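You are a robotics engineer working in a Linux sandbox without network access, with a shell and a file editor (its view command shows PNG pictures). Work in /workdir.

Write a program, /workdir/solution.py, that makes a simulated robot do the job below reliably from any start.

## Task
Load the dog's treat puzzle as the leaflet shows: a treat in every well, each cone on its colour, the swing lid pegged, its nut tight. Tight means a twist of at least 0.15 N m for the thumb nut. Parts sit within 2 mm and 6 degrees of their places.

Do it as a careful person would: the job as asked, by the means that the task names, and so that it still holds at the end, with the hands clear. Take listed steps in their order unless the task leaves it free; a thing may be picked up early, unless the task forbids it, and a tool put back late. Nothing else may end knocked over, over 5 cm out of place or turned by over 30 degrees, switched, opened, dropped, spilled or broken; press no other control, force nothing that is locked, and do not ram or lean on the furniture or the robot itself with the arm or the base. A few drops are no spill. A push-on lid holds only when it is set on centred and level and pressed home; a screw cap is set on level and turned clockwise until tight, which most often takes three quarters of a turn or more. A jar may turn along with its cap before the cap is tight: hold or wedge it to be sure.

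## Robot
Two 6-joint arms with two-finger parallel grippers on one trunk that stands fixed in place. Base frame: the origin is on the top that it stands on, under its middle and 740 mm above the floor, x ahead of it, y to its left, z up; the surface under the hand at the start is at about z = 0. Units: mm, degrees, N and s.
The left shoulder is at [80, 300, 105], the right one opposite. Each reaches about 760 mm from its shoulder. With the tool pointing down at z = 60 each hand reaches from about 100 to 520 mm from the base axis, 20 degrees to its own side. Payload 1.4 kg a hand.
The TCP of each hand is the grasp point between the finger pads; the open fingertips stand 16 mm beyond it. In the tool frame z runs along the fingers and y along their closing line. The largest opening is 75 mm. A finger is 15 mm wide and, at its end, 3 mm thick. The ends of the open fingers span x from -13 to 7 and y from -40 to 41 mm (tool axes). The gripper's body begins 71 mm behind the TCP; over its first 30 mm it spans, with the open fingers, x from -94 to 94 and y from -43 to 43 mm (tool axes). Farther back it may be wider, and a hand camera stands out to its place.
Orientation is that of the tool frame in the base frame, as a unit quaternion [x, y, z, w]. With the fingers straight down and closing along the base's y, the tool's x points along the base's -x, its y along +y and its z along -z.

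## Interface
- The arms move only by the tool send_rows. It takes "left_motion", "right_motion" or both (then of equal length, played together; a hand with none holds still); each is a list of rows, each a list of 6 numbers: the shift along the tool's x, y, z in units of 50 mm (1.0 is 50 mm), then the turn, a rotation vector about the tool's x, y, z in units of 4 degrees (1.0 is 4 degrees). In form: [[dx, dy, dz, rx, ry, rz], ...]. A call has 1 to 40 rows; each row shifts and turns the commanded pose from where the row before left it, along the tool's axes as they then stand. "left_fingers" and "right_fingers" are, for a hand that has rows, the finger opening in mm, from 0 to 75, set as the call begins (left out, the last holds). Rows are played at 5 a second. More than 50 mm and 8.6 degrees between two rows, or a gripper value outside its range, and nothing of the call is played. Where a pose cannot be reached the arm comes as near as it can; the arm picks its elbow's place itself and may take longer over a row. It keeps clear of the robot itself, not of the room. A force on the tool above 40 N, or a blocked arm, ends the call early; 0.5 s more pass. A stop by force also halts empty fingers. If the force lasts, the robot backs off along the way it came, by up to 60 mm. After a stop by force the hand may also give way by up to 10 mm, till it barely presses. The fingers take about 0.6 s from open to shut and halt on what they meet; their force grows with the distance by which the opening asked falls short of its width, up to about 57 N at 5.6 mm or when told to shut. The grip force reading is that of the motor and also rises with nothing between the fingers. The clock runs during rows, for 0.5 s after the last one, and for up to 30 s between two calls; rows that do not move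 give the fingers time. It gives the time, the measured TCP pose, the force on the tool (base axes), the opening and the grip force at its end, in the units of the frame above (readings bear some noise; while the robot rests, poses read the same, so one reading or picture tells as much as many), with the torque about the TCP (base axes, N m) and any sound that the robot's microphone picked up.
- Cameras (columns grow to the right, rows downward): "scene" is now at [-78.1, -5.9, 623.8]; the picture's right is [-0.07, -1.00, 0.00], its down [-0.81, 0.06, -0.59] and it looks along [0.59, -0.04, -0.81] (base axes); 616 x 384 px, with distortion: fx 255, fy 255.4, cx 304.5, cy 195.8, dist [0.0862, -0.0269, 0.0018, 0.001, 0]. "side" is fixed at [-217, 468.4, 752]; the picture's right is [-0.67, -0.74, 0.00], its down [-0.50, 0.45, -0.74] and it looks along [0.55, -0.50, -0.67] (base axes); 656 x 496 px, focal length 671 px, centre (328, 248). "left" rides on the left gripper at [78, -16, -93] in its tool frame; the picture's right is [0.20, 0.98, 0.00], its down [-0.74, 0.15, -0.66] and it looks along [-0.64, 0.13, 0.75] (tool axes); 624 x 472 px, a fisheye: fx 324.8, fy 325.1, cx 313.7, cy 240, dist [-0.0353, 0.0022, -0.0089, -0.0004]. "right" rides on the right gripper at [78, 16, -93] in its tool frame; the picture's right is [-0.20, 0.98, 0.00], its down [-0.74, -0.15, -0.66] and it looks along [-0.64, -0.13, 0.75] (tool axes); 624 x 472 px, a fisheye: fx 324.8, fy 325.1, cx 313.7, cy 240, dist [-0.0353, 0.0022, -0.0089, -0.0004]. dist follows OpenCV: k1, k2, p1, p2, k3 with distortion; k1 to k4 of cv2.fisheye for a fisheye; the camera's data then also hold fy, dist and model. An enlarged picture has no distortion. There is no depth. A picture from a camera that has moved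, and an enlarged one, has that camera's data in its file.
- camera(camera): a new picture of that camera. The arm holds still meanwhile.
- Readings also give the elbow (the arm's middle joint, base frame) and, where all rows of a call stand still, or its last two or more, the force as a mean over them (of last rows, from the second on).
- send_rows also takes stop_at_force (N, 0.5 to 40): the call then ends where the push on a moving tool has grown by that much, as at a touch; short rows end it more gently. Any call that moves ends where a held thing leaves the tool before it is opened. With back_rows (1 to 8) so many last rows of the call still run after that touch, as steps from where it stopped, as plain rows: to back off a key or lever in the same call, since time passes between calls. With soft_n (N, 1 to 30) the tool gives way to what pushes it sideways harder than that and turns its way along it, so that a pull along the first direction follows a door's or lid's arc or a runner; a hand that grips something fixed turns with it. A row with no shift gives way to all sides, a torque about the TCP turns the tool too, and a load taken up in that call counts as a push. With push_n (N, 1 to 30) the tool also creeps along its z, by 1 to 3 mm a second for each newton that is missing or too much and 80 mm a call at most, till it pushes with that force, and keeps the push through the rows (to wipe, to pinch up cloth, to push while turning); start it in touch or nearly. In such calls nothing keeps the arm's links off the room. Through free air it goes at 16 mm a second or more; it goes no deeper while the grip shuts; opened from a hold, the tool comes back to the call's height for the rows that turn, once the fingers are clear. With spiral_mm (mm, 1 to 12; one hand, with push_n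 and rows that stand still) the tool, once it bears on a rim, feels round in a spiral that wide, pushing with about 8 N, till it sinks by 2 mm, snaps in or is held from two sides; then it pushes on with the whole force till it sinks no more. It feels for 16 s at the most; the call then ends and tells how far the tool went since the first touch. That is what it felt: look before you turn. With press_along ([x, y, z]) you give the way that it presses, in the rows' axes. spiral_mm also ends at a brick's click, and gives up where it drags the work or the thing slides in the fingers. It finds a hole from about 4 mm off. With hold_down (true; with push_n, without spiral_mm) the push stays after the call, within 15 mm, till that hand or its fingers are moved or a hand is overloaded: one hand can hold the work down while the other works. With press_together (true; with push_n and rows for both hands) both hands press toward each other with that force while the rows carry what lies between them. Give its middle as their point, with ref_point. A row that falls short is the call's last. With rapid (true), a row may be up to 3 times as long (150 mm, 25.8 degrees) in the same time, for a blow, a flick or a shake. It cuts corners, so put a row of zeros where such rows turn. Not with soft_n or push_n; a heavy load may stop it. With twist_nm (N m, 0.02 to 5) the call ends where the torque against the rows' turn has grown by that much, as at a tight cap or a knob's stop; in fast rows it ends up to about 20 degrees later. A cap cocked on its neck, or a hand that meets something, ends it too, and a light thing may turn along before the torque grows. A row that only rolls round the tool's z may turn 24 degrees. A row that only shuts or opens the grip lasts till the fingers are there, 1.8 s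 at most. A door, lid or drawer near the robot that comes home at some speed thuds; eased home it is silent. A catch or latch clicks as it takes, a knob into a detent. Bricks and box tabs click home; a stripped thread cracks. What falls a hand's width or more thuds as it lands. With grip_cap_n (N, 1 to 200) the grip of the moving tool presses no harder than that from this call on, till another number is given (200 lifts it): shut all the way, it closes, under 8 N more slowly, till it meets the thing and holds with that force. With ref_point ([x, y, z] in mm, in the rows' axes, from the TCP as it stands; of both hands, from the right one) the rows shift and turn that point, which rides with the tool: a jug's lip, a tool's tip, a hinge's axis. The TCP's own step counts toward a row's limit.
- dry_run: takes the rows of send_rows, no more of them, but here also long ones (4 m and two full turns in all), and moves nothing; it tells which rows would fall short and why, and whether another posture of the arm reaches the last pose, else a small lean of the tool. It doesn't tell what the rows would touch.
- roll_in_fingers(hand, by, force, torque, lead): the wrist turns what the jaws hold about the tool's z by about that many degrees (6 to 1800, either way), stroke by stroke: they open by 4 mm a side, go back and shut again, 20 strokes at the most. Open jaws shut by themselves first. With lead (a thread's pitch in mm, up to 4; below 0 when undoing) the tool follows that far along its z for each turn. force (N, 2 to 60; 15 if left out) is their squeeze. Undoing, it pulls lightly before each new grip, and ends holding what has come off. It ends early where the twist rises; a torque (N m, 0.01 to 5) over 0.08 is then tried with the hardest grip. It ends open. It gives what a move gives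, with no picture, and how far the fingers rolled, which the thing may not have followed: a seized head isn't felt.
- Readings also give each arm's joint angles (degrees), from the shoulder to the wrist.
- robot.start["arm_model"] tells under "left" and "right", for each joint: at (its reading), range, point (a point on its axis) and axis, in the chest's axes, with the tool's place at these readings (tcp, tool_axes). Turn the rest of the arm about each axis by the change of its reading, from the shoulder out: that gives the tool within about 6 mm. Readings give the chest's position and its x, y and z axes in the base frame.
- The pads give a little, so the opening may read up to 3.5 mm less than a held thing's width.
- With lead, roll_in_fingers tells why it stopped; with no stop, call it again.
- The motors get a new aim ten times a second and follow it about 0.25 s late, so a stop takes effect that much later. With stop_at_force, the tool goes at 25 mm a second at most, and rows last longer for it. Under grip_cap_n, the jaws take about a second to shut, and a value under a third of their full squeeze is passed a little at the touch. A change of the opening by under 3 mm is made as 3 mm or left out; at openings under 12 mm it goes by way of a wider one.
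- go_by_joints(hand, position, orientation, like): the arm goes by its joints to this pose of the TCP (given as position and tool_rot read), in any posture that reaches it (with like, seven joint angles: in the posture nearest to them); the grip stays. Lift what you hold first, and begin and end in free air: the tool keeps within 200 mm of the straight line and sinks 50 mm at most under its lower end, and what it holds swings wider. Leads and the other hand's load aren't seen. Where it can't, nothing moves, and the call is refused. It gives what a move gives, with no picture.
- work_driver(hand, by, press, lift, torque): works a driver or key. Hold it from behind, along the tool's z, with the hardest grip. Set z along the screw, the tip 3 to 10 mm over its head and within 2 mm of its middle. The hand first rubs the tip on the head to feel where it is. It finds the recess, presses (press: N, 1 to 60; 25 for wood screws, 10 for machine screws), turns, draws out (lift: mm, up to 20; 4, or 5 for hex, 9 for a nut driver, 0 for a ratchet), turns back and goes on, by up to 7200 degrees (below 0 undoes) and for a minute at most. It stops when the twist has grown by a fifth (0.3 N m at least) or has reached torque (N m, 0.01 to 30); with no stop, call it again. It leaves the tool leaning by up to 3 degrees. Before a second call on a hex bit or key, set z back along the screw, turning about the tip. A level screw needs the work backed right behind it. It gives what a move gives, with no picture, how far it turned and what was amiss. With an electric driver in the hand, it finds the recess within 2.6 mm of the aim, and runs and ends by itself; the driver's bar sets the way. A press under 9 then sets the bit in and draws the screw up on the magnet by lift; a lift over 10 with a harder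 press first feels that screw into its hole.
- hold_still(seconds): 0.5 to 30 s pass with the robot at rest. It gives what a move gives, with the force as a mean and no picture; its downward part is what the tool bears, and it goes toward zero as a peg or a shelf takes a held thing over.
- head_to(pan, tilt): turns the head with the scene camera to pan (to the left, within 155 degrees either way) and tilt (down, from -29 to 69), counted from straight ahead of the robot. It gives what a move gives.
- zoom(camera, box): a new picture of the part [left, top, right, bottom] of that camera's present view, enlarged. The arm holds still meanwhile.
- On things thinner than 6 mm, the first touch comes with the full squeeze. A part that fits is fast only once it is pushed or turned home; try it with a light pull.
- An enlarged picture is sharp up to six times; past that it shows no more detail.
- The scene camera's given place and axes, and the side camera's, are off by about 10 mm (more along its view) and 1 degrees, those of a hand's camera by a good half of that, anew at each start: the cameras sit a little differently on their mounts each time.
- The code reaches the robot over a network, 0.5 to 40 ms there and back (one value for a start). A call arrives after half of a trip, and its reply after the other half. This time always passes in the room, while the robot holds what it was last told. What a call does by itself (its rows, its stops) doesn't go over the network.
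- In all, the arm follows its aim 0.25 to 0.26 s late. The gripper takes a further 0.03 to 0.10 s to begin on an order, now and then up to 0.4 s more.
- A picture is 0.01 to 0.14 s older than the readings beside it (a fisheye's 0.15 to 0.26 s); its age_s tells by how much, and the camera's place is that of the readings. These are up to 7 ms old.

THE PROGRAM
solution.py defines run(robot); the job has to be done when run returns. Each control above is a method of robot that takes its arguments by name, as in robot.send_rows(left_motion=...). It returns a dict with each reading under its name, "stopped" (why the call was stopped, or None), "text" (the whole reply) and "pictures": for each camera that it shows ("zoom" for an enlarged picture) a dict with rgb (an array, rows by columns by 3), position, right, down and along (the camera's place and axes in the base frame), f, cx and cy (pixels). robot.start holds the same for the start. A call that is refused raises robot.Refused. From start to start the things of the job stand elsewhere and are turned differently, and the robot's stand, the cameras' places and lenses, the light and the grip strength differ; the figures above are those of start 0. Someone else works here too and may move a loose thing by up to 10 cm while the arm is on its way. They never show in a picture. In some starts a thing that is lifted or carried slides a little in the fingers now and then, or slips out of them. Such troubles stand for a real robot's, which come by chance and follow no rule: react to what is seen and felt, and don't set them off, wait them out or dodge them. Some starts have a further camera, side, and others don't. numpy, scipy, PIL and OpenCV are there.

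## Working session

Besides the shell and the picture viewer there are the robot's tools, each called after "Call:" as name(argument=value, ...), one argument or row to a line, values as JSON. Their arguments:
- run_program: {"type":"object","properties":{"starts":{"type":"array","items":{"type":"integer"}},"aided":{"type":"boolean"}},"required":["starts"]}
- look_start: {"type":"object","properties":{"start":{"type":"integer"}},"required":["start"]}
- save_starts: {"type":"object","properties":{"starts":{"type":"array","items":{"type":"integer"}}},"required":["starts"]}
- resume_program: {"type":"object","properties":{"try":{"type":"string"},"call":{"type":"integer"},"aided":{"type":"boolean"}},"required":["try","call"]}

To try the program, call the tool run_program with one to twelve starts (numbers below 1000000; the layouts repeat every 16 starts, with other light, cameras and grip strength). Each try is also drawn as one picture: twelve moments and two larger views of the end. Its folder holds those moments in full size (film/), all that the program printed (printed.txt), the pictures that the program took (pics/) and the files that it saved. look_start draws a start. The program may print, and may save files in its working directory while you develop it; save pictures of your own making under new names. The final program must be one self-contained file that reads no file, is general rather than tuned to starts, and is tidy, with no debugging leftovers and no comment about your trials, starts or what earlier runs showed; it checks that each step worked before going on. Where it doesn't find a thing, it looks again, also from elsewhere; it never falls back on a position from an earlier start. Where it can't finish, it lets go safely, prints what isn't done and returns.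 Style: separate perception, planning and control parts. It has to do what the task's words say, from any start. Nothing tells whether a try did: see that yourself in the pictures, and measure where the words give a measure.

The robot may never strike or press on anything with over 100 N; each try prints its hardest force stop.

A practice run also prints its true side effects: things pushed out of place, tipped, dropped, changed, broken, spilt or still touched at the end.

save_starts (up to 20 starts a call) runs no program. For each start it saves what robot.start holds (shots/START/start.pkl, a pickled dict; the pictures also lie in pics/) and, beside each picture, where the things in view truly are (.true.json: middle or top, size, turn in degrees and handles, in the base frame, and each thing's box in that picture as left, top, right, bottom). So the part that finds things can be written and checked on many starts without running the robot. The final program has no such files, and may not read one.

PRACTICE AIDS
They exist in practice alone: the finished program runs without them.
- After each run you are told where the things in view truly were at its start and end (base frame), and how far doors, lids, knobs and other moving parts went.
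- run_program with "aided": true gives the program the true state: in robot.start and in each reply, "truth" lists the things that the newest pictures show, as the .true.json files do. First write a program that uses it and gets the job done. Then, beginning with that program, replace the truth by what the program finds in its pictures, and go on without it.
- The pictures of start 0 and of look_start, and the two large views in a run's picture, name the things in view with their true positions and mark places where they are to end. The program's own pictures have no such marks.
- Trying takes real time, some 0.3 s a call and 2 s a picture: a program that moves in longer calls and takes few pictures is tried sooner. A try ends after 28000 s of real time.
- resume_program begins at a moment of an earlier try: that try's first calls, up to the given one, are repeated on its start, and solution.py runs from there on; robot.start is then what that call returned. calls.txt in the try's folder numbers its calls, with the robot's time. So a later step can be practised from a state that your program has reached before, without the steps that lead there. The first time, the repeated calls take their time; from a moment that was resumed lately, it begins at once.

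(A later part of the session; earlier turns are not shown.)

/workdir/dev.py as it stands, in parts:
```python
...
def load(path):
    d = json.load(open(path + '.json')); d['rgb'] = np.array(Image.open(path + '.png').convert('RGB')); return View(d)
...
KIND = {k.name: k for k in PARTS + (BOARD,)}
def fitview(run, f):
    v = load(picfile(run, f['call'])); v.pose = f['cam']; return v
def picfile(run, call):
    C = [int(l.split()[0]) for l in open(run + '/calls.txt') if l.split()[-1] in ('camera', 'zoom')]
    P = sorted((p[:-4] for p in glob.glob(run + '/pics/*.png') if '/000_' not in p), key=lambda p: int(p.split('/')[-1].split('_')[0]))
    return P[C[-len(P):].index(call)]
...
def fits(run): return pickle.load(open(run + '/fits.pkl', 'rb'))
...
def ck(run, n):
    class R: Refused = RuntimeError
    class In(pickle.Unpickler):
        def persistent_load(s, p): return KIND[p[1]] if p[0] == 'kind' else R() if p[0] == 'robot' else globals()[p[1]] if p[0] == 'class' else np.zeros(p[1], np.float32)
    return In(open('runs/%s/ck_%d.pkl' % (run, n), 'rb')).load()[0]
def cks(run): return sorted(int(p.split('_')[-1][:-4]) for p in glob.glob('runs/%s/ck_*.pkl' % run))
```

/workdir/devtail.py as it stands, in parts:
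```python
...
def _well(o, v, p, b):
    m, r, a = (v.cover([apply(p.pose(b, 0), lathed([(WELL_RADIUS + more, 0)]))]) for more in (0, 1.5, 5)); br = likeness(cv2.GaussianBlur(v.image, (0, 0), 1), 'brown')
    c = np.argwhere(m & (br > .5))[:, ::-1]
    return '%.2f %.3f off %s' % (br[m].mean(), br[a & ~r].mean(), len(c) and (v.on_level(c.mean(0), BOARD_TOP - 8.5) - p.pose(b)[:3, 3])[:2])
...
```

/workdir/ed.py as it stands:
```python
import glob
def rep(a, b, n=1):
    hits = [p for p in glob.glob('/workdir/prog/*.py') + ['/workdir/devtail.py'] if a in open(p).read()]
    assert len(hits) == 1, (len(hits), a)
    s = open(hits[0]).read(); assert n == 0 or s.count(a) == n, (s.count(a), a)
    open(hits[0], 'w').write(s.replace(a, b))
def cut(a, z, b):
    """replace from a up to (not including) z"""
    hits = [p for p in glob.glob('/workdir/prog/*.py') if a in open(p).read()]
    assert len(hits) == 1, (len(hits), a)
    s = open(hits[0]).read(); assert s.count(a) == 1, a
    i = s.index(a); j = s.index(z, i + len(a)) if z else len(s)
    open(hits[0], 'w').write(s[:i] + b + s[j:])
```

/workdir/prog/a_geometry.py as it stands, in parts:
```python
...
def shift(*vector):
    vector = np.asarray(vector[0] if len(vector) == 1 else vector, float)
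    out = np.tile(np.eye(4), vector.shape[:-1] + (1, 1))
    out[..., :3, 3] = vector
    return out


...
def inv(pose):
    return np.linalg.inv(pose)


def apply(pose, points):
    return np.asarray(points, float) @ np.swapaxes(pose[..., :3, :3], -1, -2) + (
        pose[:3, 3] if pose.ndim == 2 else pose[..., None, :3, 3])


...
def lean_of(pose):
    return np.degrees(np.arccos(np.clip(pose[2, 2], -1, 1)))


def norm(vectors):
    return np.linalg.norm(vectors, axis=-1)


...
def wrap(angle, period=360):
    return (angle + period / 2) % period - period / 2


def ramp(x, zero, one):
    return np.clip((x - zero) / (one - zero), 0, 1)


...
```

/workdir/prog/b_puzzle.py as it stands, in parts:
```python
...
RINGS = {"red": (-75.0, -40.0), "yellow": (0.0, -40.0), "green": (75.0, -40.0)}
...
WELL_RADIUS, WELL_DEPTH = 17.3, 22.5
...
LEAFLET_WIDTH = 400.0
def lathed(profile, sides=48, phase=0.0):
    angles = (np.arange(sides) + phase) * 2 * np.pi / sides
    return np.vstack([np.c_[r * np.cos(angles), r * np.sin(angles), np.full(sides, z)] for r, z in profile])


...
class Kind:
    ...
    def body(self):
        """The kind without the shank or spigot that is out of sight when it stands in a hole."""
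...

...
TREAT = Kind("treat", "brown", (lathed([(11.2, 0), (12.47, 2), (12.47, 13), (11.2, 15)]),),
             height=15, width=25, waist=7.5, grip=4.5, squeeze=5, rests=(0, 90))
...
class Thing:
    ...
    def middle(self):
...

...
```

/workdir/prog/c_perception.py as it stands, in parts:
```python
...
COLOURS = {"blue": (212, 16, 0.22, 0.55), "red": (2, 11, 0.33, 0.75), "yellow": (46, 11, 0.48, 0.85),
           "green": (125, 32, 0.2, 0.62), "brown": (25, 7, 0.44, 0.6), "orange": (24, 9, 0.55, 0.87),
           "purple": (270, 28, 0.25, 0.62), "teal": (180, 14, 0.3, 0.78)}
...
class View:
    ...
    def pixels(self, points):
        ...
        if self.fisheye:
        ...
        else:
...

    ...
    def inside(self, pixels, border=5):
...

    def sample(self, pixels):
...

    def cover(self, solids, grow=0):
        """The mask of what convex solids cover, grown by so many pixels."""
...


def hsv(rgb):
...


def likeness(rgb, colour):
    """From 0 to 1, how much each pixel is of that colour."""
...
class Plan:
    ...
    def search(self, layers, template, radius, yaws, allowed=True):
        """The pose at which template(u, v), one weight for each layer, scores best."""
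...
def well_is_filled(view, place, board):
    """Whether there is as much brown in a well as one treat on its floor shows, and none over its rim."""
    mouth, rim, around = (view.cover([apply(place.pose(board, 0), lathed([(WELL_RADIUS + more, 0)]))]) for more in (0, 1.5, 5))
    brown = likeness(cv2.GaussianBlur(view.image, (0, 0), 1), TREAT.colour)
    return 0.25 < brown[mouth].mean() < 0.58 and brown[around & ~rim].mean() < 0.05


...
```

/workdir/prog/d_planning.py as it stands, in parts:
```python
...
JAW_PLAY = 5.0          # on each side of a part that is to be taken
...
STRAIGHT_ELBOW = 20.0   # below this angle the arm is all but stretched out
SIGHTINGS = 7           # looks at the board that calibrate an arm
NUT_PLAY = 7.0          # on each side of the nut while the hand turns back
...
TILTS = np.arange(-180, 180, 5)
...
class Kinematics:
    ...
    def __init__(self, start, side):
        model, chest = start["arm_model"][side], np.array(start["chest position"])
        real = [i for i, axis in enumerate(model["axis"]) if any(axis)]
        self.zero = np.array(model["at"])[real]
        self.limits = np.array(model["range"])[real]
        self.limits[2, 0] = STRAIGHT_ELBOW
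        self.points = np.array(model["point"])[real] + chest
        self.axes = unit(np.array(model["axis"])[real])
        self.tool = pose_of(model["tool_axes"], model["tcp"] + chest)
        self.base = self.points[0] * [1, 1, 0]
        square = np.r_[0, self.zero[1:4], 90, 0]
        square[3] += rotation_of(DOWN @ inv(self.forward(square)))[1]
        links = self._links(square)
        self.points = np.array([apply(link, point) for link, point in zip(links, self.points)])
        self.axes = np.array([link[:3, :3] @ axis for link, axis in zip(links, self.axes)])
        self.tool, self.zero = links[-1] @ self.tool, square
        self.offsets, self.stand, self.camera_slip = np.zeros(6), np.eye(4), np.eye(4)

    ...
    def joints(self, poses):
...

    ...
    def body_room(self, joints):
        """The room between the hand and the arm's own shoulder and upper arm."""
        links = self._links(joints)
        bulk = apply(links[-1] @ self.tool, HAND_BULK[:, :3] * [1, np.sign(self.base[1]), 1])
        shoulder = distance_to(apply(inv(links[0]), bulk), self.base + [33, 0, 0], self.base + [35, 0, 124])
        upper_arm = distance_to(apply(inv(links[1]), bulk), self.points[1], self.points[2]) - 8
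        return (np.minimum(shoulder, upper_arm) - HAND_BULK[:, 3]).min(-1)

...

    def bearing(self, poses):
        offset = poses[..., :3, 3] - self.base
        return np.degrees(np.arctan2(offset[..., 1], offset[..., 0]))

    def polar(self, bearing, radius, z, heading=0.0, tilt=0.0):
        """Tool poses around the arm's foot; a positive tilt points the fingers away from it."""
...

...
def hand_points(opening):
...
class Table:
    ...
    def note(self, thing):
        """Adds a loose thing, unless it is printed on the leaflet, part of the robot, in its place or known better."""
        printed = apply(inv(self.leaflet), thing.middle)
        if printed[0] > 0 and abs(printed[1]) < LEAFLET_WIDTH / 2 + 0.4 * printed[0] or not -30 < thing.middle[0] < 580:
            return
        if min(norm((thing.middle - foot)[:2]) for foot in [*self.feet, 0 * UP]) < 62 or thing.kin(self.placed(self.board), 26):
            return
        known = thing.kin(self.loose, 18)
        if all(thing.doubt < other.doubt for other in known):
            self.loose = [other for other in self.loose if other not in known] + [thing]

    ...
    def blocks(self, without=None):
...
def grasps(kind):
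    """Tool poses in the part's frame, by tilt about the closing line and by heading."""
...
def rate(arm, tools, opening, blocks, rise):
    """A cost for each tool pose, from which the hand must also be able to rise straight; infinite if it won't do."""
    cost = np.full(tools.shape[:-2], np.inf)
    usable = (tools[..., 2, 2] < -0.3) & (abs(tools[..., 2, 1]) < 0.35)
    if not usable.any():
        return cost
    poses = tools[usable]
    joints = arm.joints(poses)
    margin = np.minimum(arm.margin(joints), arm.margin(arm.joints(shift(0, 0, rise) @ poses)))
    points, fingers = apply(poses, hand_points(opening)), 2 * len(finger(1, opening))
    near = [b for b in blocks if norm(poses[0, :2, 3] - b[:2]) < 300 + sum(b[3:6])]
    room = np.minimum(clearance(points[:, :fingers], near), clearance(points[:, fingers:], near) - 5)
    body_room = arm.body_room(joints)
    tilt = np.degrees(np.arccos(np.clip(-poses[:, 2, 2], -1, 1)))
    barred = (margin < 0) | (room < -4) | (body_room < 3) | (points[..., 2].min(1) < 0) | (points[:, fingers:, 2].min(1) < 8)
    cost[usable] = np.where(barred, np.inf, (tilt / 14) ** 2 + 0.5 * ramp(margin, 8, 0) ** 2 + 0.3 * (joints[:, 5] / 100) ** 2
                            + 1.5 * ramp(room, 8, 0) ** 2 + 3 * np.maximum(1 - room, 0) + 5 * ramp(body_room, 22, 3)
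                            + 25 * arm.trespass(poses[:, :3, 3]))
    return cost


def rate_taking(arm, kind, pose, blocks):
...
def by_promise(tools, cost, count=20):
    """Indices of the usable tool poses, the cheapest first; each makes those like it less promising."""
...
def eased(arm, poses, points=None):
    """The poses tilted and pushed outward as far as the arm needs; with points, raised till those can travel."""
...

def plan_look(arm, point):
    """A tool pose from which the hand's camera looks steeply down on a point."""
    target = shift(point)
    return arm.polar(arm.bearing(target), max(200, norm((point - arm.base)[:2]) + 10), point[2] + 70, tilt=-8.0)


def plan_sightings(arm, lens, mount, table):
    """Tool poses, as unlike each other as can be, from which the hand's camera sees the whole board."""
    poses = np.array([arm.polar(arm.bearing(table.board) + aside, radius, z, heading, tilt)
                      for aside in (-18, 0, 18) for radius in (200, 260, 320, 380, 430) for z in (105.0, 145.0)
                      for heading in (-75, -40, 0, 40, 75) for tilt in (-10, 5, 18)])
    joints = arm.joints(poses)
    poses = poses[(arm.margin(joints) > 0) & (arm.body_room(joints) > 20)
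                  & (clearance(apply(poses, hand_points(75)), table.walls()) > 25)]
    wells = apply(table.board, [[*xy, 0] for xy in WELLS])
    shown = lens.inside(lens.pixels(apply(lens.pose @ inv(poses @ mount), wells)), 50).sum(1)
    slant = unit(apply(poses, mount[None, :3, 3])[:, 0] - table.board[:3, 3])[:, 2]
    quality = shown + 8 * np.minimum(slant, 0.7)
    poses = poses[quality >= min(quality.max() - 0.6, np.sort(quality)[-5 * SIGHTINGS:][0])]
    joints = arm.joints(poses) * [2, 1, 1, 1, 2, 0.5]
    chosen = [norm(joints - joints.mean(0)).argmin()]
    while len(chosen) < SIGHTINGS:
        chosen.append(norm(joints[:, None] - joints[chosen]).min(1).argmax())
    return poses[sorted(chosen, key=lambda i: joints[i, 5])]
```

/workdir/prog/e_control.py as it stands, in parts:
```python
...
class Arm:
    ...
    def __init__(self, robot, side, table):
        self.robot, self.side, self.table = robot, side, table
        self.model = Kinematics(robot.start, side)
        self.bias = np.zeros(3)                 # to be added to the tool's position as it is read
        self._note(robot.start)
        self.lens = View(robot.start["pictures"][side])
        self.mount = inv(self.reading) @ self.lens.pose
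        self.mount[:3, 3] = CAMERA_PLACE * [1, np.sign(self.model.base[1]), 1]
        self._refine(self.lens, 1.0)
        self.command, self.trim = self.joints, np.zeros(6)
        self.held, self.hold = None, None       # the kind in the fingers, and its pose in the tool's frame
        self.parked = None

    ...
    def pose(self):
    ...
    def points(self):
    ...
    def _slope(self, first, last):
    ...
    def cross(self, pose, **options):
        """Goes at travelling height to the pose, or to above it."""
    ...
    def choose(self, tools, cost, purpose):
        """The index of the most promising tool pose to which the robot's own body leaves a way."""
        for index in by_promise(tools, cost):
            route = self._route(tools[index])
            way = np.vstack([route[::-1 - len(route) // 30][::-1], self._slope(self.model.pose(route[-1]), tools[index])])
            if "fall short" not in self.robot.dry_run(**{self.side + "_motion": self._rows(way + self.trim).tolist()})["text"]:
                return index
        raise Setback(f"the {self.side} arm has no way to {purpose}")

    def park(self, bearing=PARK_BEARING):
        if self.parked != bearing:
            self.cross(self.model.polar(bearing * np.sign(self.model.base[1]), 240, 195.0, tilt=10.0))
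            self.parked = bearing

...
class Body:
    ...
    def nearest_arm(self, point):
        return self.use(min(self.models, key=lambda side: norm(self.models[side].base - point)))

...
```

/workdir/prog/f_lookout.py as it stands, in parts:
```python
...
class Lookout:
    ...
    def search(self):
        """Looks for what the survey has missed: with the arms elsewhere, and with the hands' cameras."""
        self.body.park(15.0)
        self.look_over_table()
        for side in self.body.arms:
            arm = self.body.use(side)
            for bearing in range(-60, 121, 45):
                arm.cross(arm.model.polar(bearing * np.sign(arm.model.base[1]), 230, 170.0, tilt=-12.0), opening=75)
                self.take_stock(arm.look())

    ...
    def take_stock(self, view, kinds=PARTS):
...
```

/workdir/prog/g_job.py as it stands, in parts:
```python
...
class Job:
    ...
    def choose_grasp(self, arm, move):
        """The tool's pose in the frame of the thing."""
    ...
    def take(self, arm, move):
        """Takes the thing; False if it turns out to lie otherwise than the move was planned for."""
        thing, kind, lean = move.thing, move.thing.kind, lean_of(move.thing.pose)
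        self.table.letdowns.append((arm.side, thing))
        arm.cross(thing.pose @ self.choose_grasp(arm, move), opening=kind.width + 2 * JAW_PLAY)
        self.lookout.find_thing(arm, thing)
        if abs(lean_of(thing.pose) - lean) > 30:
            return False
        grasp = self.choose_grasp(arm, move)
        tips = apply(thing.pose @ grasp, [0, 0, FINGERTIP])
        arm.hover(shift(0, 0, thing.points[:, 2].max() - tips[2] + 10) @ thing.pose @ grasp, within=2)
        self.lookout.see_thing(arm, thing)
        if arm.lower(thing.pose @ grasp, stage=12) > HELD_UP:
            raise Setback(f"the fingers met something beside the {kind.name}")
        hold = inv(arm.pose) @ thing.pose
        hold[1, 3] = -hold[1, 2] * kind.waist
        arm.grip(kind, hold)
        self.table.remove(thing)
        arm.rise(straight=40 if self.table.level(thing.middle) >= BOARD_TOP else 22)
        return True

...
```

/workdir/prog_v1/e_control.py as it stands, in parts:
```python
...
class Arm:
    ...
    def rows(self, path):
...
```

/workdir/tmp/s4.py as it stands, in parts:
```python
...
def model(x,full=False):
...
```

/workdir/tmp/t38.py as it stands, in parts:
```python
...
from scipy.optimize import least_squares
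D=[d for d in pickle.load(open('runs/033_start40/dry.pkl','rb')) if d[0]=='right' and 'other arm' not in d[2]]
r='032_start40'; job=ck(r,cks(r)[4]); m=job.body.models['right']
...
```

```bash
cd /workdir; export PYTHONPATH=.:$PYTHONPATH; cat > tmp/t39.py <<'E'
exec(open('dev.py').read())
import re
D=pickle.load(open('runs/034_start40/dry.pkl','rb')); tools=shift(9,224,0)@grasps(TREAT)
for side in('left','right'):
  for i in sorted({d[1] for d in D if d[0]==side}):
    o=[]
    for s,ii,k,way,t in D:
        if s!=side or ii!=i: continue
        az=np.degrees(np.arctan2(-tools[i,k,1,2],-tools[i,k,0,2])) if TILTS[i] else 15*k
        m=re.search(r'short: row ([\d, ]+)',t); rows=[int(x) for x in m.group(1).replace(',',' ').split()] if m else []
        sh=re.search(r'short by ([\d.]+)',t)
        o.append((az,'%d:%s'%(round(az),'OK' if not rows else ('end' if len(way) not in rows else 'x')+('A' if 'other arm' in t else 'B' if 'body' in t else 'R')+sh.group(1)[:-2]+'@%d'%(rows[0]-len(way)))))
    print(side,TILTS[i],' '.join(x[1] for x in sorted(o)))
E
python3 tmp/t39.py
```

```text
left -15 75:xB59@0
left -10 90:xB11@-3
left -5 90:xB11@-3
left 0 270:xB11@-3
left 5 -90:xB10@-3 -75:xB10@-3
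left 10 -105:xB12@-3 -90:xB11@-3 -75:xB13@-3 180:xB18@0
left 15 -105:xB11@-3 -90:xB11@-3 -75:xB14@-3 180:xB24@0
left 20 -105:xB11@-3 -90:xB13@-3 -75:xB13@-3 -60:xB13@-3 180:xB25@0
left 25 -120:xB21@0 -105:xB11@-3 -90:xB14@-3 -75:xB14@-3 -60:xB15@-3 165:xB14@0 180:xB24@0
left 30 -165:xB26@0 -150:xB20@0 -135:xB14@0 -120:xB4@-3 -105:xB11@-3 -90:xB14@-3 -75:xB16@-3 -60:xB16@-3 165:xB9@0 180:xB22@0
left 35 -165:xB14@0 -150:xB6@0 -135:OK -120:xB5@-3 -105:xB10@-3 -90:xB14@-3 -75:xB16@-3 -60:xB17@-3 -45:xB14@-3 165:xB13@0 180:xB18@0
left 40 -165:OK -150:OK -135:OK -120:xB4@-3 -105:xB9@-3 -90:xB14@-3 -75:xB14@-3 -60:xB17@-3 -45:xB16@-3 165:xB13@0 180:xB16@-11
left 45 -165:OK -150:OK -135:OK -120:xB3@-3 -105:xB15@-3 -90:xB15@-3 -75:xB6@-3 -60:xB17@-3 -45:xB17@-3 165:xB18@-12 180:endB32@-11
left 50 -165:endB24@-10 -150:OK -135:xB10@-1 -120:xB3@-3 -105:xB10@-4 -90:xB17@-3 -75:xB22@-2 -60:xB10@-3 -45:xR6@-6 180:endB30@-11
left 55 -165:endB4@-11 -150:OK -135:xB15@-1 -120:xB7@-3 -105:xB17@-4 -90:xB19@-3 -75:xB17@-2 -60:xB20@-2 -45:xB20@-3 180:endB17@-12
left 60 -165:OK -150:OK -135:xB19@-1 -120:xB7@-3 -105:xB4@-5 -90:xB21@-3 -75:xB16@-2 -60:xB20@-2 -45:xB5@-3 180:endB20@-12
left 65 -165:OK -150:OK -135:xB5@-2 -120:xB9@-3 -105:xB3@-5 -90:xB21@-3 -75:xB15@-2 -60:xB16@-2 -45:xR27@-6 -30:xR10@-9 180:endB32@-12
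right -60 -150:xA34@-8 -120:xB15@-6 -90:xB18@-2 -60:xB22@-2 -30:xA23@-6
right -50 -150:xA26@-8 -120:xB9@-3 -90:xB9@-3 -60:xB11@-3 -30:xA46@-6
right -40 -150:xA4@-8 -120:xA12@-7 -90:xB12@-3 -60:xA30@-6 -30:xA68@-6
right -30 -150:xA67@-7 -120:xA44@-7 -90:xA13@-7 -60:xA82@-6 -30:xA87@-6
right -20 -120:xA35@-7 -90:xA34@-7 -60:xA15@-7 -30:xA8@-7
right 10 -150:xA56@-7
right 20 -150:xA8@-8
right 30 -150:xA26@-8
right 40 -150:xB57@-6
right 50 -150:xB77@-6
right 60 -150:xB88@-6
```

```bash
cd /workdir && export PYTHONPATH=.:$PYTHONPATH; cat > tmp/t40.py <<'E'
exec(open('dev.py').read())
r='032_start47'; job=ck(r,cks(r)[4]); a=job.body.arms['left']; m=a.model; lens=a.lens
for R,z,t,h in [(230,170,-12,0),(230,170,-30,0),(200,120,-40,0),(160,120,-40,0),(140,120,-40,0),(140,120,-20,0),(180,150,-30,0),(130,150,-30,0),(160,120,-30,90),(160,120,-30,-90)]:
    p=eased(m,m.polar(0,R,z,h,t)[None],hand_points(75))[0]; cam=p@a.mount
    rows=[]
    for b in(-60,-30,0,30,60):
        rr=np.arange(50,700,5.); P=m.base+np.c_[rr*np.cos(np.radians(b)),rr*np.sin(np.radians(b)),rr*0+8]
        px=lens.pixels(apply(lens.pose@inv(cam),P)); ins=lens.inside(px,25)
        rows.append('%d:%s'%(b,(int(rr[ins].min()),int(rr[ins].max())) if ins.any() else None))
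    print((R,z,t,h),'->',(p[:3,3]-m.base).round(),round(180-lean_of(p)),'cam',(cam[:3,3]-m.base).round(),m.joints(p).round(),*rows)
E
python3 tmp/t40.py; grep -n "search" runs/032_start47/trace.txt | head -3 | cut -c1-60; awk '$1>=184 && $1<=215' runs/032_start47/calls.txt | tr '\n' ';' | cut -c1-900
```

```text
(230, 170, -12, 0) -> [230.   0. 170.] 9 cam [139. -16. 250.] [-1. -5. 98. 80. 88. -0.] -60:(345, 350) -30:(230, 695) 0:(190, 695) 30:(180, 695) 60:(205, 345)
(230, 170, -30, 0) -> [230.   0. 170.] 9 cam [139. -16. 250.] [-1. -5. 98. 80. 88. -0.] -60:(345, 350) -30:(230, 695) 0:(190, 695) 30:(180, 695) 60:(205, 345)
(200, 120, -40, 0) -> [200.   0. 120.] 5 cam [132. -16. 220.] [ -1.   1. 106.  80.  89.  -0.] -60:(240, 300) -30:(150, 695) 0:(120, 695) 30:(115, 695) 60:(140, 385)
(160, 120, -40, 0) -> [160.   0. 120.] 4 cam [ 89. -16. 218.] [ -1. -10. 115.  80.  89.  -0.] -60:(180, 295) -30:(105, 695) 0:(85, 695) 30:(80, 695) 60:(100, 625)
(140, 120, -40, 0) -> [140.   0. 120.] 2 cam [ 67. -16. 217.] [ -1. -15. 119.  80.  89.  -0.] -60:(150, 300) -30:(85, 695) 0:(65, 695) 30:(65, 695) 60:(85, 695)
(140, 120, -20, 0) -> [140.   0. 120.] 2 cam [ 66. -16. 216.] [ -1. -16. 120.  80.  89.  -0.] -60:(150, 300) -30:(85, 695) 0:(65, 695) 30:(65, 695) 60:(85, 695)
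(180, 150, -30, 0) -> [180.   0. 150.] 4 cam [ 95. -16. 237.] [ -1. -13. 109.  80.  89.  -0.] -60:(250, 330) -30:(155, 695) 0:(125, 695) 30:(120, 695) 60:(145, 580)
(130, 150, -30, 0) -> [130.   0. 150.] 12 cam [ 35. -16. 225.] [ -1. -30. 120.  80.  88.  -1.] -60:(195, 345) -30:(115, 695) 0:(90, 695) 30:(90, 695) 60:(110, 695)
(160, 120, -30, 90) -> [160.   0. 120.] 31 cam [157. -21. 241.] [-40. -12. 128.  80.  61.  45.] -60:(50, 190) -30:(50, 275) 0:(50, 490) 30:(50, 655) 60:(50, 260)
(160, 120, -30, -90) -> [160.   0. 120.] 31 cam [125.  21. 236.] [ 38. -13. 128.  80. 117. -45.] -60:(50, 280) -30:(50, 695) 0:(50, 695) 30:(50, 695) 60:(50, 140)
87:[215 328s] search swing lid(418,-301|0.0) thumb nut(171,-
93:[259 391s] search swing lid(569,-687|3.3) swing lid(418,-
99:[303 452s] search swing lid(418,-301|0.0) thumb nut(171,-
184 279.6 s zoom;185 286.0 s send_rows;186 288.8 s send_rows;187 288.8 s camera;188 289.0 s zoom;189 289.1 s zoom;190 289.2 s zoom;191 289.3 s zoom;192 289.6 s zoom;193 289.9 s zoom;194 292.9 s send_rows;195 296.2 s send_rows;196 296.3 s camera;197 299.0 s send_rows;198 299.1 s camera;199 301.9 s send_rows;200 301.9 s camera;201 304.4 s send_rows;202 304.5 s camera;203 307.1 s send_rows;204 307.1 s camera;205 309.9 s send_rows;206 315.2 s send_rows;207 315.3 s camera;208 318.0 s send_rows;209 318.0 s camera;210 320.9 s send_rows;211 320.9 s camera;212 324.2 s send_rows;213 324.2 s camera;214 327.9 s send_rows;215 328.0 s camera;
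```

```bash
cd /workdir && export PYTHONPATH=.:$PYTHONPATH; cat > tmp/edit6.py <<'E'
from ed import *
rep('(body_room < 3) |', '(body_room < -8) |')
rep('5 * ramp(body_room, 22, 3)', '8 * ramp(body_room, 22, -8)')
rep('''            way = np.vstack([route[::-1 - len(route) // 30][::-1], self._slope(self.model.pose(route[-1]), tools[index])])
''', '''            slope = self._slope(self.model.pose(route[-1]), tools[index])
            way = np.vstack([route[::-1 - len(route) // 30][::-1], slope, self.model.joints(tools[index])])
''')
rep('''    brown = likeness(cv2.GaussianBlur(view.image, (0, 0), 1), TREAT.colour)
''', '''    red, _, blue = np.moveaxis(cv2.GaussianBlur(view.image, (0, 0), 1), -1, 0)
    brown = red > 1.3 * blue + 5
''')
rep('for more in (0, 1.5, 5))\n    red', 'for more in (0, 1.5, 4.5))\n    red')
rep("br = likeness(cv2.GaussianBlur(v.image, (0, 0), 1), 'brown')", "im = cv2.GaussianBlur(v.image, (0, 0), 1); br = im[..., 0] > 1.3 * im[..., 2] + 5")
rep("for more in (0, 1.5, 5)); im", "for more in (0, 1.5, 4.5)); im")
E
python3 tmp/edit6.py
cat > tmp/t41.py <<'E'
exec(open('dev.py').read())
r='032_start47'; job=ck(r,cks(r)[4]); T=job.table; T.loose=[]
for side,b,R in [('left',37,83),('left',-124,90),('left',44,72),('left',90,100),('left',0,110),('left',60,130),('right',-37,83),('right',20,90),('right',-90,110)]:
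    a=job.body.arms[side]; m=a.model; lens=a.lens
    th=Thing(TREAT,shift(m.base+[R*np.cos(np.radians(b)),R*np.sin(np.radians(b)),0])); tools=th.pose@grasps(TREAT); cost=rate_taking(m,TREAT,th.pose,T.blocks()); o=[]
    for idx in list(by_promise(tools,cost))[:7]:
        p=eased(m,tools[idx][None],hand_points(35))[0]; px=lens.pixels(apply(lens.pose@inv(p@a.mount),th.middle))
        az=wrap(np.degrees(np.arctan2(-tools[idx][1,2],-tools[idx][0,2]))-b)
        o.append('%d/%d c%.0f(%d,%d)'%(TILTS[idx[0]],az,cost[idx],*px))
    print(side,b,R,np.isfinite(cost).sum(),*o)
# brown shares with the lenient test
for run in sorted(glob.glob('runs/028_start*')):
    F=fits(run); out=[]; tr=open(run+'/trace.txt').read().split('\n')
    for i,l in enumerate(tr):
        if 'locate_placed treat' in l:
            c=int(l[1:].split()[0]); pl=[f for f in F if f['call']==c and f['kind']=='treat'][0]
            v=fitview(run,pl); g=pl['guess']@shift(0,0,22.5)
            mo, r, a = (v.cover([apply(g, lathed([(WELL_RADIUS + more, 0)]))]) for more in (0, 1.5, 4.5)); im = cv2.GaussianBlur(v.image, (0, 0), 1); br = im[..., 0] > 1.3 * im[..., 2] + 5
            out.append('%.2f/%.2f'%(br[mo].mean(), br[a & ~r].mean()))
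    print(run[-7:],' '.join(out))
for c in (212,266,279):
    v=load(picfile('runs/032_start39',c)); h,w=v.image.shape[:2]; p=cv2.GaussianBlur(v.image,(0,0),3)[h//2,w//2]; print(c,p,hsv(p[None,None]).ravel())
E
python3 tmp/t41.py
```

```text
left 37 83 22 35/38 c7(434,89) 35/23 c9(406,52) 35/53 c10(424,142) 30/8 c11(353,54) 40/38 c8(446,81) 35/-7 c13(314,33) 35/68 c14(461,170)
left -124 90 11 40/48 c14(463,113) 35/19 c15(419,12) 35/34 c15(437,71) 35/4 c17(358,10) 40/64 c17(486,155) 40/-11 c19(306,-16) 40/19 c16(405,32)
left 44 72 9 40/31 c11(437,55) 35/16 c12(409,6) 40/46 c13(439,115) 35/1 c14(351,-2) 40/16 c13(395,27) 40/1 c17(349,3) 40/61 c21(504,134)
left 90 100 46 25/30 c8(354,128) 25/0 c10(322,88) 30/30 c8(369,119) 30/45 c9(429,114) 30/0 c10(322,88) 15/-60 c13(192,83) 10/45 c12(370,117)
left 0 110 82 15/45 c2(331,148) 20/30 c2(331,144) 20/-59 c5(244,129) 30/60 c5(426,155) 25/15 c5(324,140) 5/45 c4(316,139) -5/135 c7(314,121)
left 60 130 185 5/45 c0(309,143) 10/-60 c1(301,149) 15/15 c1(315,145) 15/60 c2(320,160) 5/30 c0(309,143) 15/-60 c1(289,152) 25/0 c3(309,143)
right -37 83 7 40/-38 c10(195,96) 40/-23 c11(218,53) 35/-8 c13(279,75) 35/-23 c11(232,70) 40/6 c15(315,61) 40/-53 c18(142,117) 40/-8 c25(279,75)
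right 20 90 10 40/-35 c9(200,89) 35/-5 c12(295,98) 40/-20 c10(254,91) 35/10 c13(322,71) 40/-5 c12(293,94) 40/-50 c16(191,134) 35/-20 c13(261,99)
right -90 110 102 20/-30 c3(309,162) 25/-15 c4(309,157) 15/-59 c6(316,164) 30/0 c6(318,159) 25/-30 c4(301,161) 20/-59 c6(307,171) 15/59 c9(323,163)
start16 0.49/0.00 0.51/0.00 0.50/0.00 0.49/0.00 0.48/0.00
start17 0.50/0.00 0.51/0.00 0.51/0.00 0.50/0.00 0.46/0.00
start18 0.48/0.00 0.51/0.00 0.49/0.00 0.46/0.00 0.48/0.00
start19 0.51/0.00 0.51/0.00 0.51/0.00 0.51/0.00 0.49/0.00
start20 0.50/0.00 0.48/0.00 0.50/0.00 0.50/0.00 0.49/0.00
start21 0.51/0.00 0.51/0.00 0.46/0.00 0.51/0.00 0.48/0.00
start22 0.50/0.00 0.51/0.00 0.49/0.00 0.50/0.00 0.51/0.00
start23 0.49/0.00 0.48/0.00 0.49/0.00 0.49/0.00 0.50/0.00
start24 0.47/0.00 0.51/0.00 0.49/0.00 0.50/0.00
start25 0.49/0.00 0.50/0.00 0.48/0.00 0.49/0.00
start26 0.51/0.00 0.48/0.00 0.51/0.00 0.44/0.00 0.50/0.00
start28 0.49/0.00 0.40/0.00 0.73/0.00 0.74/0.00 0.49/0.00
212 [102.44  79.36  51.88] [32.61  0.49  0.4 ]
266 [86.09 66.01 41.25] [33.14  0.52  0.34]
279 [101.09  79.13  52.02] [33.15  0.49  0.4 ]
```

```bash
cd /workdir && export PYTHONPATH=.:$PYTHONPATH; sed -i 's/< 0.58 and brown/< 0.61 and brown/' prog/c_perception.py; cat > tmp/t42.py <<'E'
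exec(open('dev.py').read())
import collections
R=collections.defaultdict(list); rows=[]
for run in sorted(glob.glob('runs/028_start*')+glob.glob('runs/032_start*')):
    F=fits(run); C=[int(l.split()[0]) for l in open(run + '/calls.txt') if l.split()[-1] in ('camera', 'zoom')]
    P = sorted((p[:-4] for p in glob.glob(run + '/pics/*.png') if '/000_' not in p), key=lambda p: int(p.split('/')[-1].split('_')[0])); pf=dict(zip(C[-len(P):],P))
    done=set(); board={}
    for f in F:
        if f['share']<.8 or f['call'] not in pf or f['kind']=='spacer' or (f['call'],f['kind']) in done: continue
        name=pf[f['call']].split('_')[-1]
        if f['kind']!='board' and (name=='zoom' or f['pivot'] is not None): continue
        if f['kind']=='board':
            cam='scene' if f['cam'][2,3]>500 else name
            if f['call']>66 or len(board.get(cam,[]))>=2: continue
        done.add((f['call'],f['kind'])); v=load(pf[f['call']]); v.pose=f['cam']; k=KIND[f['kind']]
        if f['kind']=='board':
            S=lambda pts: np.median(v.sample(v.pixels(apply(f['pose'],pts))[None])[0],0)
            board.setdefault(cam,[]).append([S(lathed([(20.5,0)],24)+[0,-40,0])]+[S(lathed([(25.3,0)],24)+[*xy,0]) for xy in RINGS.values()])
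        else:
            m=v.cover([apply(f['pose'],k.solids[0])]); c=np.median(v.image[m],0); rows.append((run,name,k.colour,c))
    R[run]={c:np.mean(b,0) for c,b in board.items()}
pickle.dump((dict(R),rows),open('tmp/wb.pkl','wb'))
E
python3 tmp/t42.py; cat > tmp/t43.py <<'E'
exec(open('dev.py').read())
R,rows=pickle.load(open('tmp/wb.pkl','rb'))
A=np.array([b for r in R.values() for b in r.values()]); L=np.log(A+1); L-=L.mean((1,2),keepdims=True); nom=L.mean(0); print(np.exp(nom)*100)
for use in (None,[0],[0,2],[0,1,2,3]):
  print('use',use)
  for col in COLOURS:
    H=[]
    for run,cam,c,rgb in rows:
        if c!=col or cam not in R[run]: continue
        g=np.ones(3)
        if use: s=R[run][cam][use].sum(0); n=np.exp(nom)[use].sum(0); g=n/s; g/=g.mean()
        h,s,v=hsv((rgb*g)[None,None]).ravel(); H.append((wrap(h-COLOURS[col][0]),s))
    if H: H=np.array(H); print('  ',col,len(H),'dh',np.percentile(H[:,0],[0,5,50,95,100]).round(),'s',np.percentile(H[:,1],[0,5,50,95,100]),COLOURS[col])
E
python3 tmp/t43.py
```

```text
[[ 73.5  107.87 142.1 ]
 [152.88  60.58  60.87]
 [200.67 171.38  68.57]
 [ 66.38 120.13  83.73]]
use None
   red 17 dh [-0.  0.  2.  2.  2.] s [0.65 0.66 0.68 0.74 0.74] (2, 11, 0.33, 0.75)
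   yellow 18 dh [-4. -4. -2. -1. -1.] s [0.69 0.7  0.73 0.8  0.8 ] (46, 11, 0.48, 0.85)
   green 15 dh [-7. -5.  2.  5.  5.] s [0.4  0.41 0.43 0.49 0.5 ] (125, 32, 0.2, 0.62)
   brown 126 dh [-0.  0.  2.  4.  7.] s [0.5  0.53 0.58 0.63 0.64] (25, 7, 0.44, 0.6)
   orange 107 dh [-19.  -6.  -2.   1.   3.] s [0.37 0.54 0.73 0.8  0.84] (24, 9, 0.55, 0.87)
   purple 37 dh [-8. -7.  2. 11. 22.] s [0.25 0.42 0.49 0.53 0.54] (270, 28, 0.25, 0.62)
   teal 22 dh [-6. -5. -0.  4.  6.] s [0.37 0.38 0.59 0.73 0.74] (180, 14, 0.3, 0.78)
use [0]
   red 17 dh [-0.  0.  1.  2.  2.] s [0.59 0.62 0.69 0.74 0.74] (2, 11, 0.33, 0.75)
   yellow 18 dh [-6. -5. -2.  5.  7.] s [0.68 0.69 0.74 0.79 0.8 ] (46, 11, 0.48, 0.85)
   green 15 dh [-10.  -7.  -2.  12.  14.] s [0.4  0.4  0.44 0.49 0.5 ] (125, 32, 0.2, 0.62)
   brown 126 dh [-2. -1.  2.  7. 10.] s [0.44 0.48 0.57 0.63 0.64] (25, 7, 0.44, 0.6)
   orange 107 dh [-23.  -7.  -2.   3.   6.] s [0.35 0.5  0.72 0.79 0.8 ] (24, 9, 0.55, 0.87)
   purple 37 dh [-12. -11.   3.   9.  11.] s [0.28 0.45 0.49 0.54 0.55] (270, 28, 0.25, 0.62)
   teal 22 dh [-7. -7. -2.  4.  4.] s [0.31 0.32 0.6  0.71 0.71] (180, 14, 0.3, 0.78)
use [0, 2]
   red 17 dh [-1.  0.  2.  3.  3.] s [0.62 0.65 0.69 0.72 0.73] (2, 11, 0.33, 0.75)
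   yellow 18 dh [-3. -2. -1.  0.  1.] s [0.69 0.71 0.74 0.78 0.79] (46, 11, 0.48, 0.85)
   green 15 dh [-4. -3.  1.  8. 12.] s [0.4  0.42 0.44 0.49 0.49] (125, 32, 0.2, 0.62)
   brown 126 dh [-1.  0.  2.  4.  6.] s [0.5  0.54 0.59 0.62 0.64] (25, 7, 0.44, 0.6)
   orange 107 dh [-16.  -6.  -1.   1.   4.] s [0.4  0.57 0.73 0.8  0.82] (24, 9, 0.55, 0.87)
   purple 37 dh [-4. -3.  3. 12. 41.] s [0.24 0.4  0.48 0.53 0.56] (270, 28, 0.25, 0.62)
   teal 22 dh [-12. -11.  -4.   6.   6.] s [0.39 0.39 0.58 0.72 0.74] (180, 14, 0.3, 0.78)
use [0, 1, 2, 3]
   red 17 dh [1. 1. 2. 3. 4.] s [0.63 0.64 0.69 0.74 0.74] (2, 11, 0.33, 0.75)
   yellow 18 dh [-6. -5. -2.  4.  4.] s [0.68 0.71 0.74 0.8  0.8 ] (46, 11, 0.48, 0.85)
   green 15 dh [-9. -8.  1.  6.  8.] s [0.4  0.41 0.44 0.5  0.52] (125, 32, 0.2, 0.62)
   brown 126 dh [-2. -1.  2.  7.  9.] s [0.51 0.54 0.59 0.64 0.65] (25, 7, 0.44, 0.6)
   orange 107 dh [-17.  -7.  -2.   1.   4.] s [0.41 0.58 0.74 0.8  0.83] (24, 9, 0.55, 0.87)
   purple 37 dh [-6. -5.  7. 18. 46.] s [0.26 0.39 0.47 0.53 0.54] (270, 28, 0.25, 0.62)
   teal 22 dh [-11. -10.  -4.   5.   5.] s [0.39 0.39 0.57 0.7  0.75] (180, 14, 0.3, 0.78)
```

```bash
cd /workdir && export PYTHONPATH=.:$PYTHONPATH; cat > tmp/edit7.py <<'E'
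from ed import *
rep('"brown": (25, 7, 0.44, 0.6)', '"brown": (28, 8, 0.44, 0.6)')
cut('def plan_look(', 'def plan_sightings(', '''def plan_look(arm, point):
    """A tool pose from which the hand's camera looks steeply down on a point. Near the foot the wrist has to bend aside."""
    if arm.radius(point) < NEAR_FOOT:
        return arm.polar(arm.bearing(shift(point)), 160, 120.0, heading=-90.0 * arm.outward, tilt=-30.0)
    return arm.polar(arm.bearing(shift(point)), max(200, arm.radius(point) + 10), point[2] + 70, tilt=-8.0)


def plan_search(arm):
    """Tool poses from which the hand's camera sees all around the arm, and into the nook that its foot hides from the head."""
    around = [arm.polar(bearing * arm.outward, 230, 170.0, tilt=-12.0) for bearing in range(-60, 121, 45)]
    return around + [plan_look(arm, arm.polar(bearing * arm.outward, 90, 0.0)[:3, 3]) for bearing in (110, 60, 10)]


''')
rep('''SIGHTINGS = 7 ''', '''NEAR_FOOT = 130.0       # within this radius of its foot, an arm's camera doesn't see what lies under the raised hand
SIGHTINGS = 7 ''')
rep('''        self.base = self.points[0] * [1, 1, 0]
''', '''        self.base = self.points[0] * [1, 1, 0]
        self.outward = np.sign(self.base[1])
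''')
rep('HAND_BULK[:, :3] * [1, np.sign(self.base[1]), 1]', 'HAND_BULK[:, :3] * [1, self.outward, 1]')
rep('[1, np.sign(self.model.base[1]), 1]', '[1, self.model.outward, 1]')
rep('bearing * np.sign(self.model.base[1])', 'bearing * self.model.outward')
rep('''    def bearing(self, poses):
''', '''    def radius(self, point):
        return norm((point - self.base)[:2])

    def bearing(self, poses):
''')
rep('''            for bearing in range(-60, 121, 45):
                arm.cross(arm.model.polar(bearing * np.sign(arm.model.base[1]), 230, 170.0, tilt=-12.0), opening=75)
''', '''            for pose in plan_search(arm.model):
                arm.cross(pose, opening=75)
''')
rep('key=lambda side: norm(self.models[side].base - point)', 'key=lambda side: self.models[side].radius(point)')
rep('''        arm.cross(thing.pose @ self.choose_grasp(arm, move), opening=kind.width + 2 * JAW_PLAY)
''', '''        tool, near = thing.pose @ self.choose_grasp(arm, move), arm.model.radius(thing.middle) < NEAR_FOOT
        arm.cross(plan_look(arm.model, thing.middle) if near else tool, opening=kind.width + 2 * JAW_PLAY)
''')
rep('''        if printed[0] > 0 and abs(printed[1]) < LEAFLET_WIDTH / 2 + 0.4 * printed[0] or not -30 < thing.middle[0] < 580:
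            return
''', '''        if printed[0] > 0 and abs(printed[1]) < LEAFLET_WIDTH / 2 + 0.4 * printed[0]:
            return
        if not -60 < thing.middle[0] < 600 or abs(thing.middle[1]) > 700:
            return
''')
E
python3 tmp/edit7.py
sed -i 's/^    return In(open(.runs\/%s\/ck_%d.pkl. % (run, n), .rb.)).load()\[0\]/    job = In(open("runs\/%s\/ck_%d.pkl" % (run, n), "rb")).load()[0]\n    for m in job.body.models.values(): m.outward = np.sign(m.base[1])\n    return job/' dev.py; tail -5 dev.py
cat > tmp/t44.py <<'E'
exec(open('dev.py').read())
for run in sorted(glob.glob('runs/028_start*')+glob.glob('runs/032_start*')):
    r=run[5:]; job=ck(r,cks(r)[0]); n=cks(r)[0]
    calls=[int(l.split()[0]) for l in open(run+'/calls.txt') if l.split()[-1]=='zoom' and int(l.split()[0])<=n][-6:]
    line=''; V=[load(picfile(run,c)) for c in calls]
    for v in V: v.pose=job.body.head_error@v.pose
    for col in((25,7,.44,.6),(28,8,.44,.6)):
        COLOURS['brown']=col; T=job.table; T.loose=[]
        for v in V: Lookout(job.body,T).take_stock(v,[TREAT])
        line+=' || '+' '.join('%.1f'%t.doubt+('' if t.doubt<.5 else '(%d,%d)'%tuple(t.middle[:2])) for t in T.loose)
    print(r[-7:],line)
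E
python3 tmp/t44.py;  for s in 32 34 35 41 43 44 45 46; do echo "--- $s"; grep -e SETBACK -e SOUND -e "search" runs/032_start$s/trace.txt | cut -c1-110; done; python3 tmp/ins.py 032 130 thumb_nut,spacer,swing_lid,peg,cone | grep lid
```

```text
        def persistent_load(s, p): return KIND[p[1]] if p[0] == 'kind' else R() if p[0] == 'robot' else globals()[p[1]] if p[0] == 'class' else np.zeros(p[1], np.float32)
    job = In(open("runs/%s/ck_%d.pkl" % (run, n), "rb")).load()[0]
    for m in job.body.models.values(): m.outward = np.sign(m.base[1])
    return job
def cks(run): return sorted(int(p.split('_')[-1][:-4]) for p in glob.glob('runs/%s/ck_*.pkl' % run))
start16  || 0.0 0.0 0.0 0.0 0.0 || 0.0 0.0 0.0 0.0 0.0
start17  || 0.0 0.0 0.0 0.0 || 0.0 0.0 0.0 0.0
start18  || 0.0 0.0 0.0 0.2 0.7(424,178) || 0.0 0.3 0.0 0.0 0.1
start19  || 0.0 0.0 0.0 0.0 0.0 || 0.0 0.0 0.0 0.0 0.0
start20  || 0.0 0.0 0.0 0.0 0.0 || 0.0 0.0 0.0 0.0 0.0
start21  || 0.0 0.0 0.0 0.0 0.0 || 0.0 0.0 0.0 0.0 0.0
start22  || 0.0 0.0 0.0 0.0 0.0 || 0.0 0.0 0.0 0.0 0.0
start23  || 0.0 0.0 0.0 0.0 0.0 || 0.0 0.0 0.0 0.0 0.0
start24  || 0.0 0.0 0.0 0.0 0.7(433,195) || 0.0 0.0 0.0 0.0 0.7(433,195)
start25  || 0.0 0.0 0.0 0.0 0.0 || 0.0 0.0 0.0 0.0 0.0
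start26  || 0.0 0.0 0.0 0.1 0.0 || 0.0 0.0 0.0 0.1 0.0
start28  || 0.0 0.0 0.0 || 0.0 0.0 0.0
start32  || 0.0 0.0 0.0 0.0 0.0 || 0.0 0.0 0.0 0.0 0.0
start34  || 0.0 0.0 0.0 0.0 0.0 || 0.0 0.0 0.0 0.0 0.0
start35  || 0.0 0.0 0.0 0.0 0.0 || 0.0 0.0 0.0 0.0 0.0
start39  || 0.0 0.0 0.0 0.0 3.9(592,-639) 0.0 || 0.0 0.0 0.0 0.0 0.0
start40  || 0.0 0.0 0.0 0.0 0.9(435,195) || 0.0 0.0 0.0 0.0 0.9(435,195)
start41  || 0.0 0.0 0.0 0.0 0.0 || 0.0 0.0 0.0 0.0 0.0
start42  || 0.0 0.0 0.0 0.0 0.4 || 0.0 0.0 0.0 0.0 0.4
start43  || 0.0 0.0 0.0 0.0 0.0 || 0.0 0.0 0.0 0.0 0.0
start44  || 0.0 0.0 0.0 || 0.0 0.0 0.0
start45  || 0.0 0.0 0.0 0.0 0.0 || 0.0 0.0 0.0 0.0 0.0
start46  || 0.0 0.0 0.0 0.0 || 0.0 0.0 0.0 0.0
start47  || 0.0 0.0 0.0 0.0 || 0.0 0.0 0.0 0.0
--- 32
--- 34
[226 353s] search swing lid(397,-315|0.0) peg(290,-396|0.0) thumb nut(140,-169|0.0|L89) treat(212,348|0.0) thu
--- 35
[243 368s] SETBACK the right arm was stopped: stopped in row 10 (right hand): the held thing left the tool; th
--- 41
--- 43
[503 875s] SETBACK the left arm was stopped: stopped in row 5 (left hand): the held thing left the tool; the c
--- 44
[189 283s] search swing lid(416,-102|0.0) spacer(208,-360|2.3) thumb nut(258,-71|0.0) peg(310,-123|0.0) peg(31
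--- 45
[437 666s] SETBACK the fingers met something beside the thumb nut
[483 725s] search thumb nut(148,-272|0.0|L170) spacer(233,460|3.7) yellow cone(424,223|0.0) green cone(441,154
[517 777s] search thumb nut(148,-272|0.0) spacer(233,460|3.7) yellow cone(424,223|0.0) green cone(441,154|0.0)
[530 800s] SETBACK the fingers met something beside the thumb nut
[573 852s] search thumb nut(149,-270|0.0) yellow cone(424,223|0.0) green cone(441,155|0.0) red cone(371,338|0.
[576 860s] SETBACK the right arm has no way to take the thumb nut
[617 908s] search thumb nut(149,-270|0.0) yellow cone(423,223|0.0) green cone(441,154|0.0) red cone(371,338|0.
--- 46
[222 331s] search swing lid(404,-256|0.0) thumb nut(269,-148|0.0) peg(298,-276|0.0) peg(297,-338|0.0) spacer(3
[268 402s] SETBACK the right arm was stopped: stopped in row 5 (right hand): the held thing left the tool; the
[328 525s] SETBACK the swing lid does not go into its place
[544 851s] SETBACK the thumb nut does not sit in its place
start32  swing lid: 18.2 S[0.0,0.2,0.0] 16.3 S[-0.7,-0.3,-16.5] 2.2 |  peg: 2.0 | 1.9 |  spacer: 1.0 |  thumb nut: 1.8 False 0.25 at 20/20 | Tright 230 deg tilt 0 True 0.25 at 1/46 True 0.60 at 7/46 |  cone: 0.6 | 1.0 2.3 | 0.2 1.2 |
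start34  swing lid: 0.8 |  peg: 1.6 | 1.4 |  spacer: 1.2 |  thumb nut: 5.0 S[0.2,0.2,0.1] 3.6 S[-0.4,-0.3,0.0] 3.6 S[-1.5,2.0,-4.3] -0.8 False 0.25 at 20/20 | Tright 230 deg tilt 0 True 0.25 at 1/46 Tr  cone: 2.5 | 1.2 | 1.4 3.5 |
start35  swing lid: 17.9 S[0.2,0.2,-17.1] 1.1 |  peg: 2.3 | 1.6 |  spacer: 1.6 |  thumb nut: 2.1 False 0.25 at 11/11 | Tleft 225 deg tilt 0 True 0.25 at 20/45 True 0.60 at 23/45 |  cone: 0.3 | 0.5 | 1.2 |
start41  swing lid: 1.3 |  peg: 1.5 | 1.7 |  spacer: 1.5 |  thumb nut: 1.9 False 0.25 at 19/19 | Tright 230 deg tilt 0 True 0.25 at 2/46 True 0.60 at 6/46 |  cone: 1.1 | 2.9 | 0.9 0.9 |
start43  swing lid: 2.0 |  peg: 1.2 | 1.8 |  spacer: 2.0 |  thumb nut: 1.8 False 0.25 at 9/9 | Tleft 230 deg tilt 0 True 0.25 at 13/46 Tleft 230 deg tilt 0 True 0.25 at 0/46 True 0.60 at 0/46 |  cone: 1.2 | 0.7 | 1.1 |
start44  swing lid: 1.7 17.8 S[-0.5,0.1,-16.7] 1.4 |  peg: 1.3 | 1.2 |  spacer: 1.5 |  thumb nut: 1.7 False 0.25 at 24/24 | Tleft 235 deg tilt 0 True 0.25 at 31/47 True 0.60 at 34/47 |  cone: 0.6 | 2.0 | 0.8 |
start45  swing lid: 17.8 S[1.1,0.9,-17.8] 0.2 |  peg: 2.0 | 2.1 |  spacer: 1.3 |  thumb nut: 2.1 False 0.25 at 5/5 | Tright 230 deg tilt 0 True 0.25 at 16/46 True 0.60 at 19/46 |  cone: 1.2 | 1.5 0.6 | 0.7 2.5 |
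start46  swing lid: 18.2 S[-0.1,0.4,0.0] 16.8 S[0.5,-0.4,-0.1] 16.8 S[-0.2,-0.8,0.1] 17.3 17.9 S[-0.2,-0.8,-17.0] 2.5 |  peg: 2.8 | 1.7 |  spacer: 7.8 S[0.0,-1.2,-5.3] 1.9 |  thumb nut: 1.9 False 0.25 at 23/23 | | Tleft 225 deg tilt 0 True 0.25 at 7/45 True 0.60 at 10/45 |  cone: 1.1 | 1.0 | 1.4 |
```

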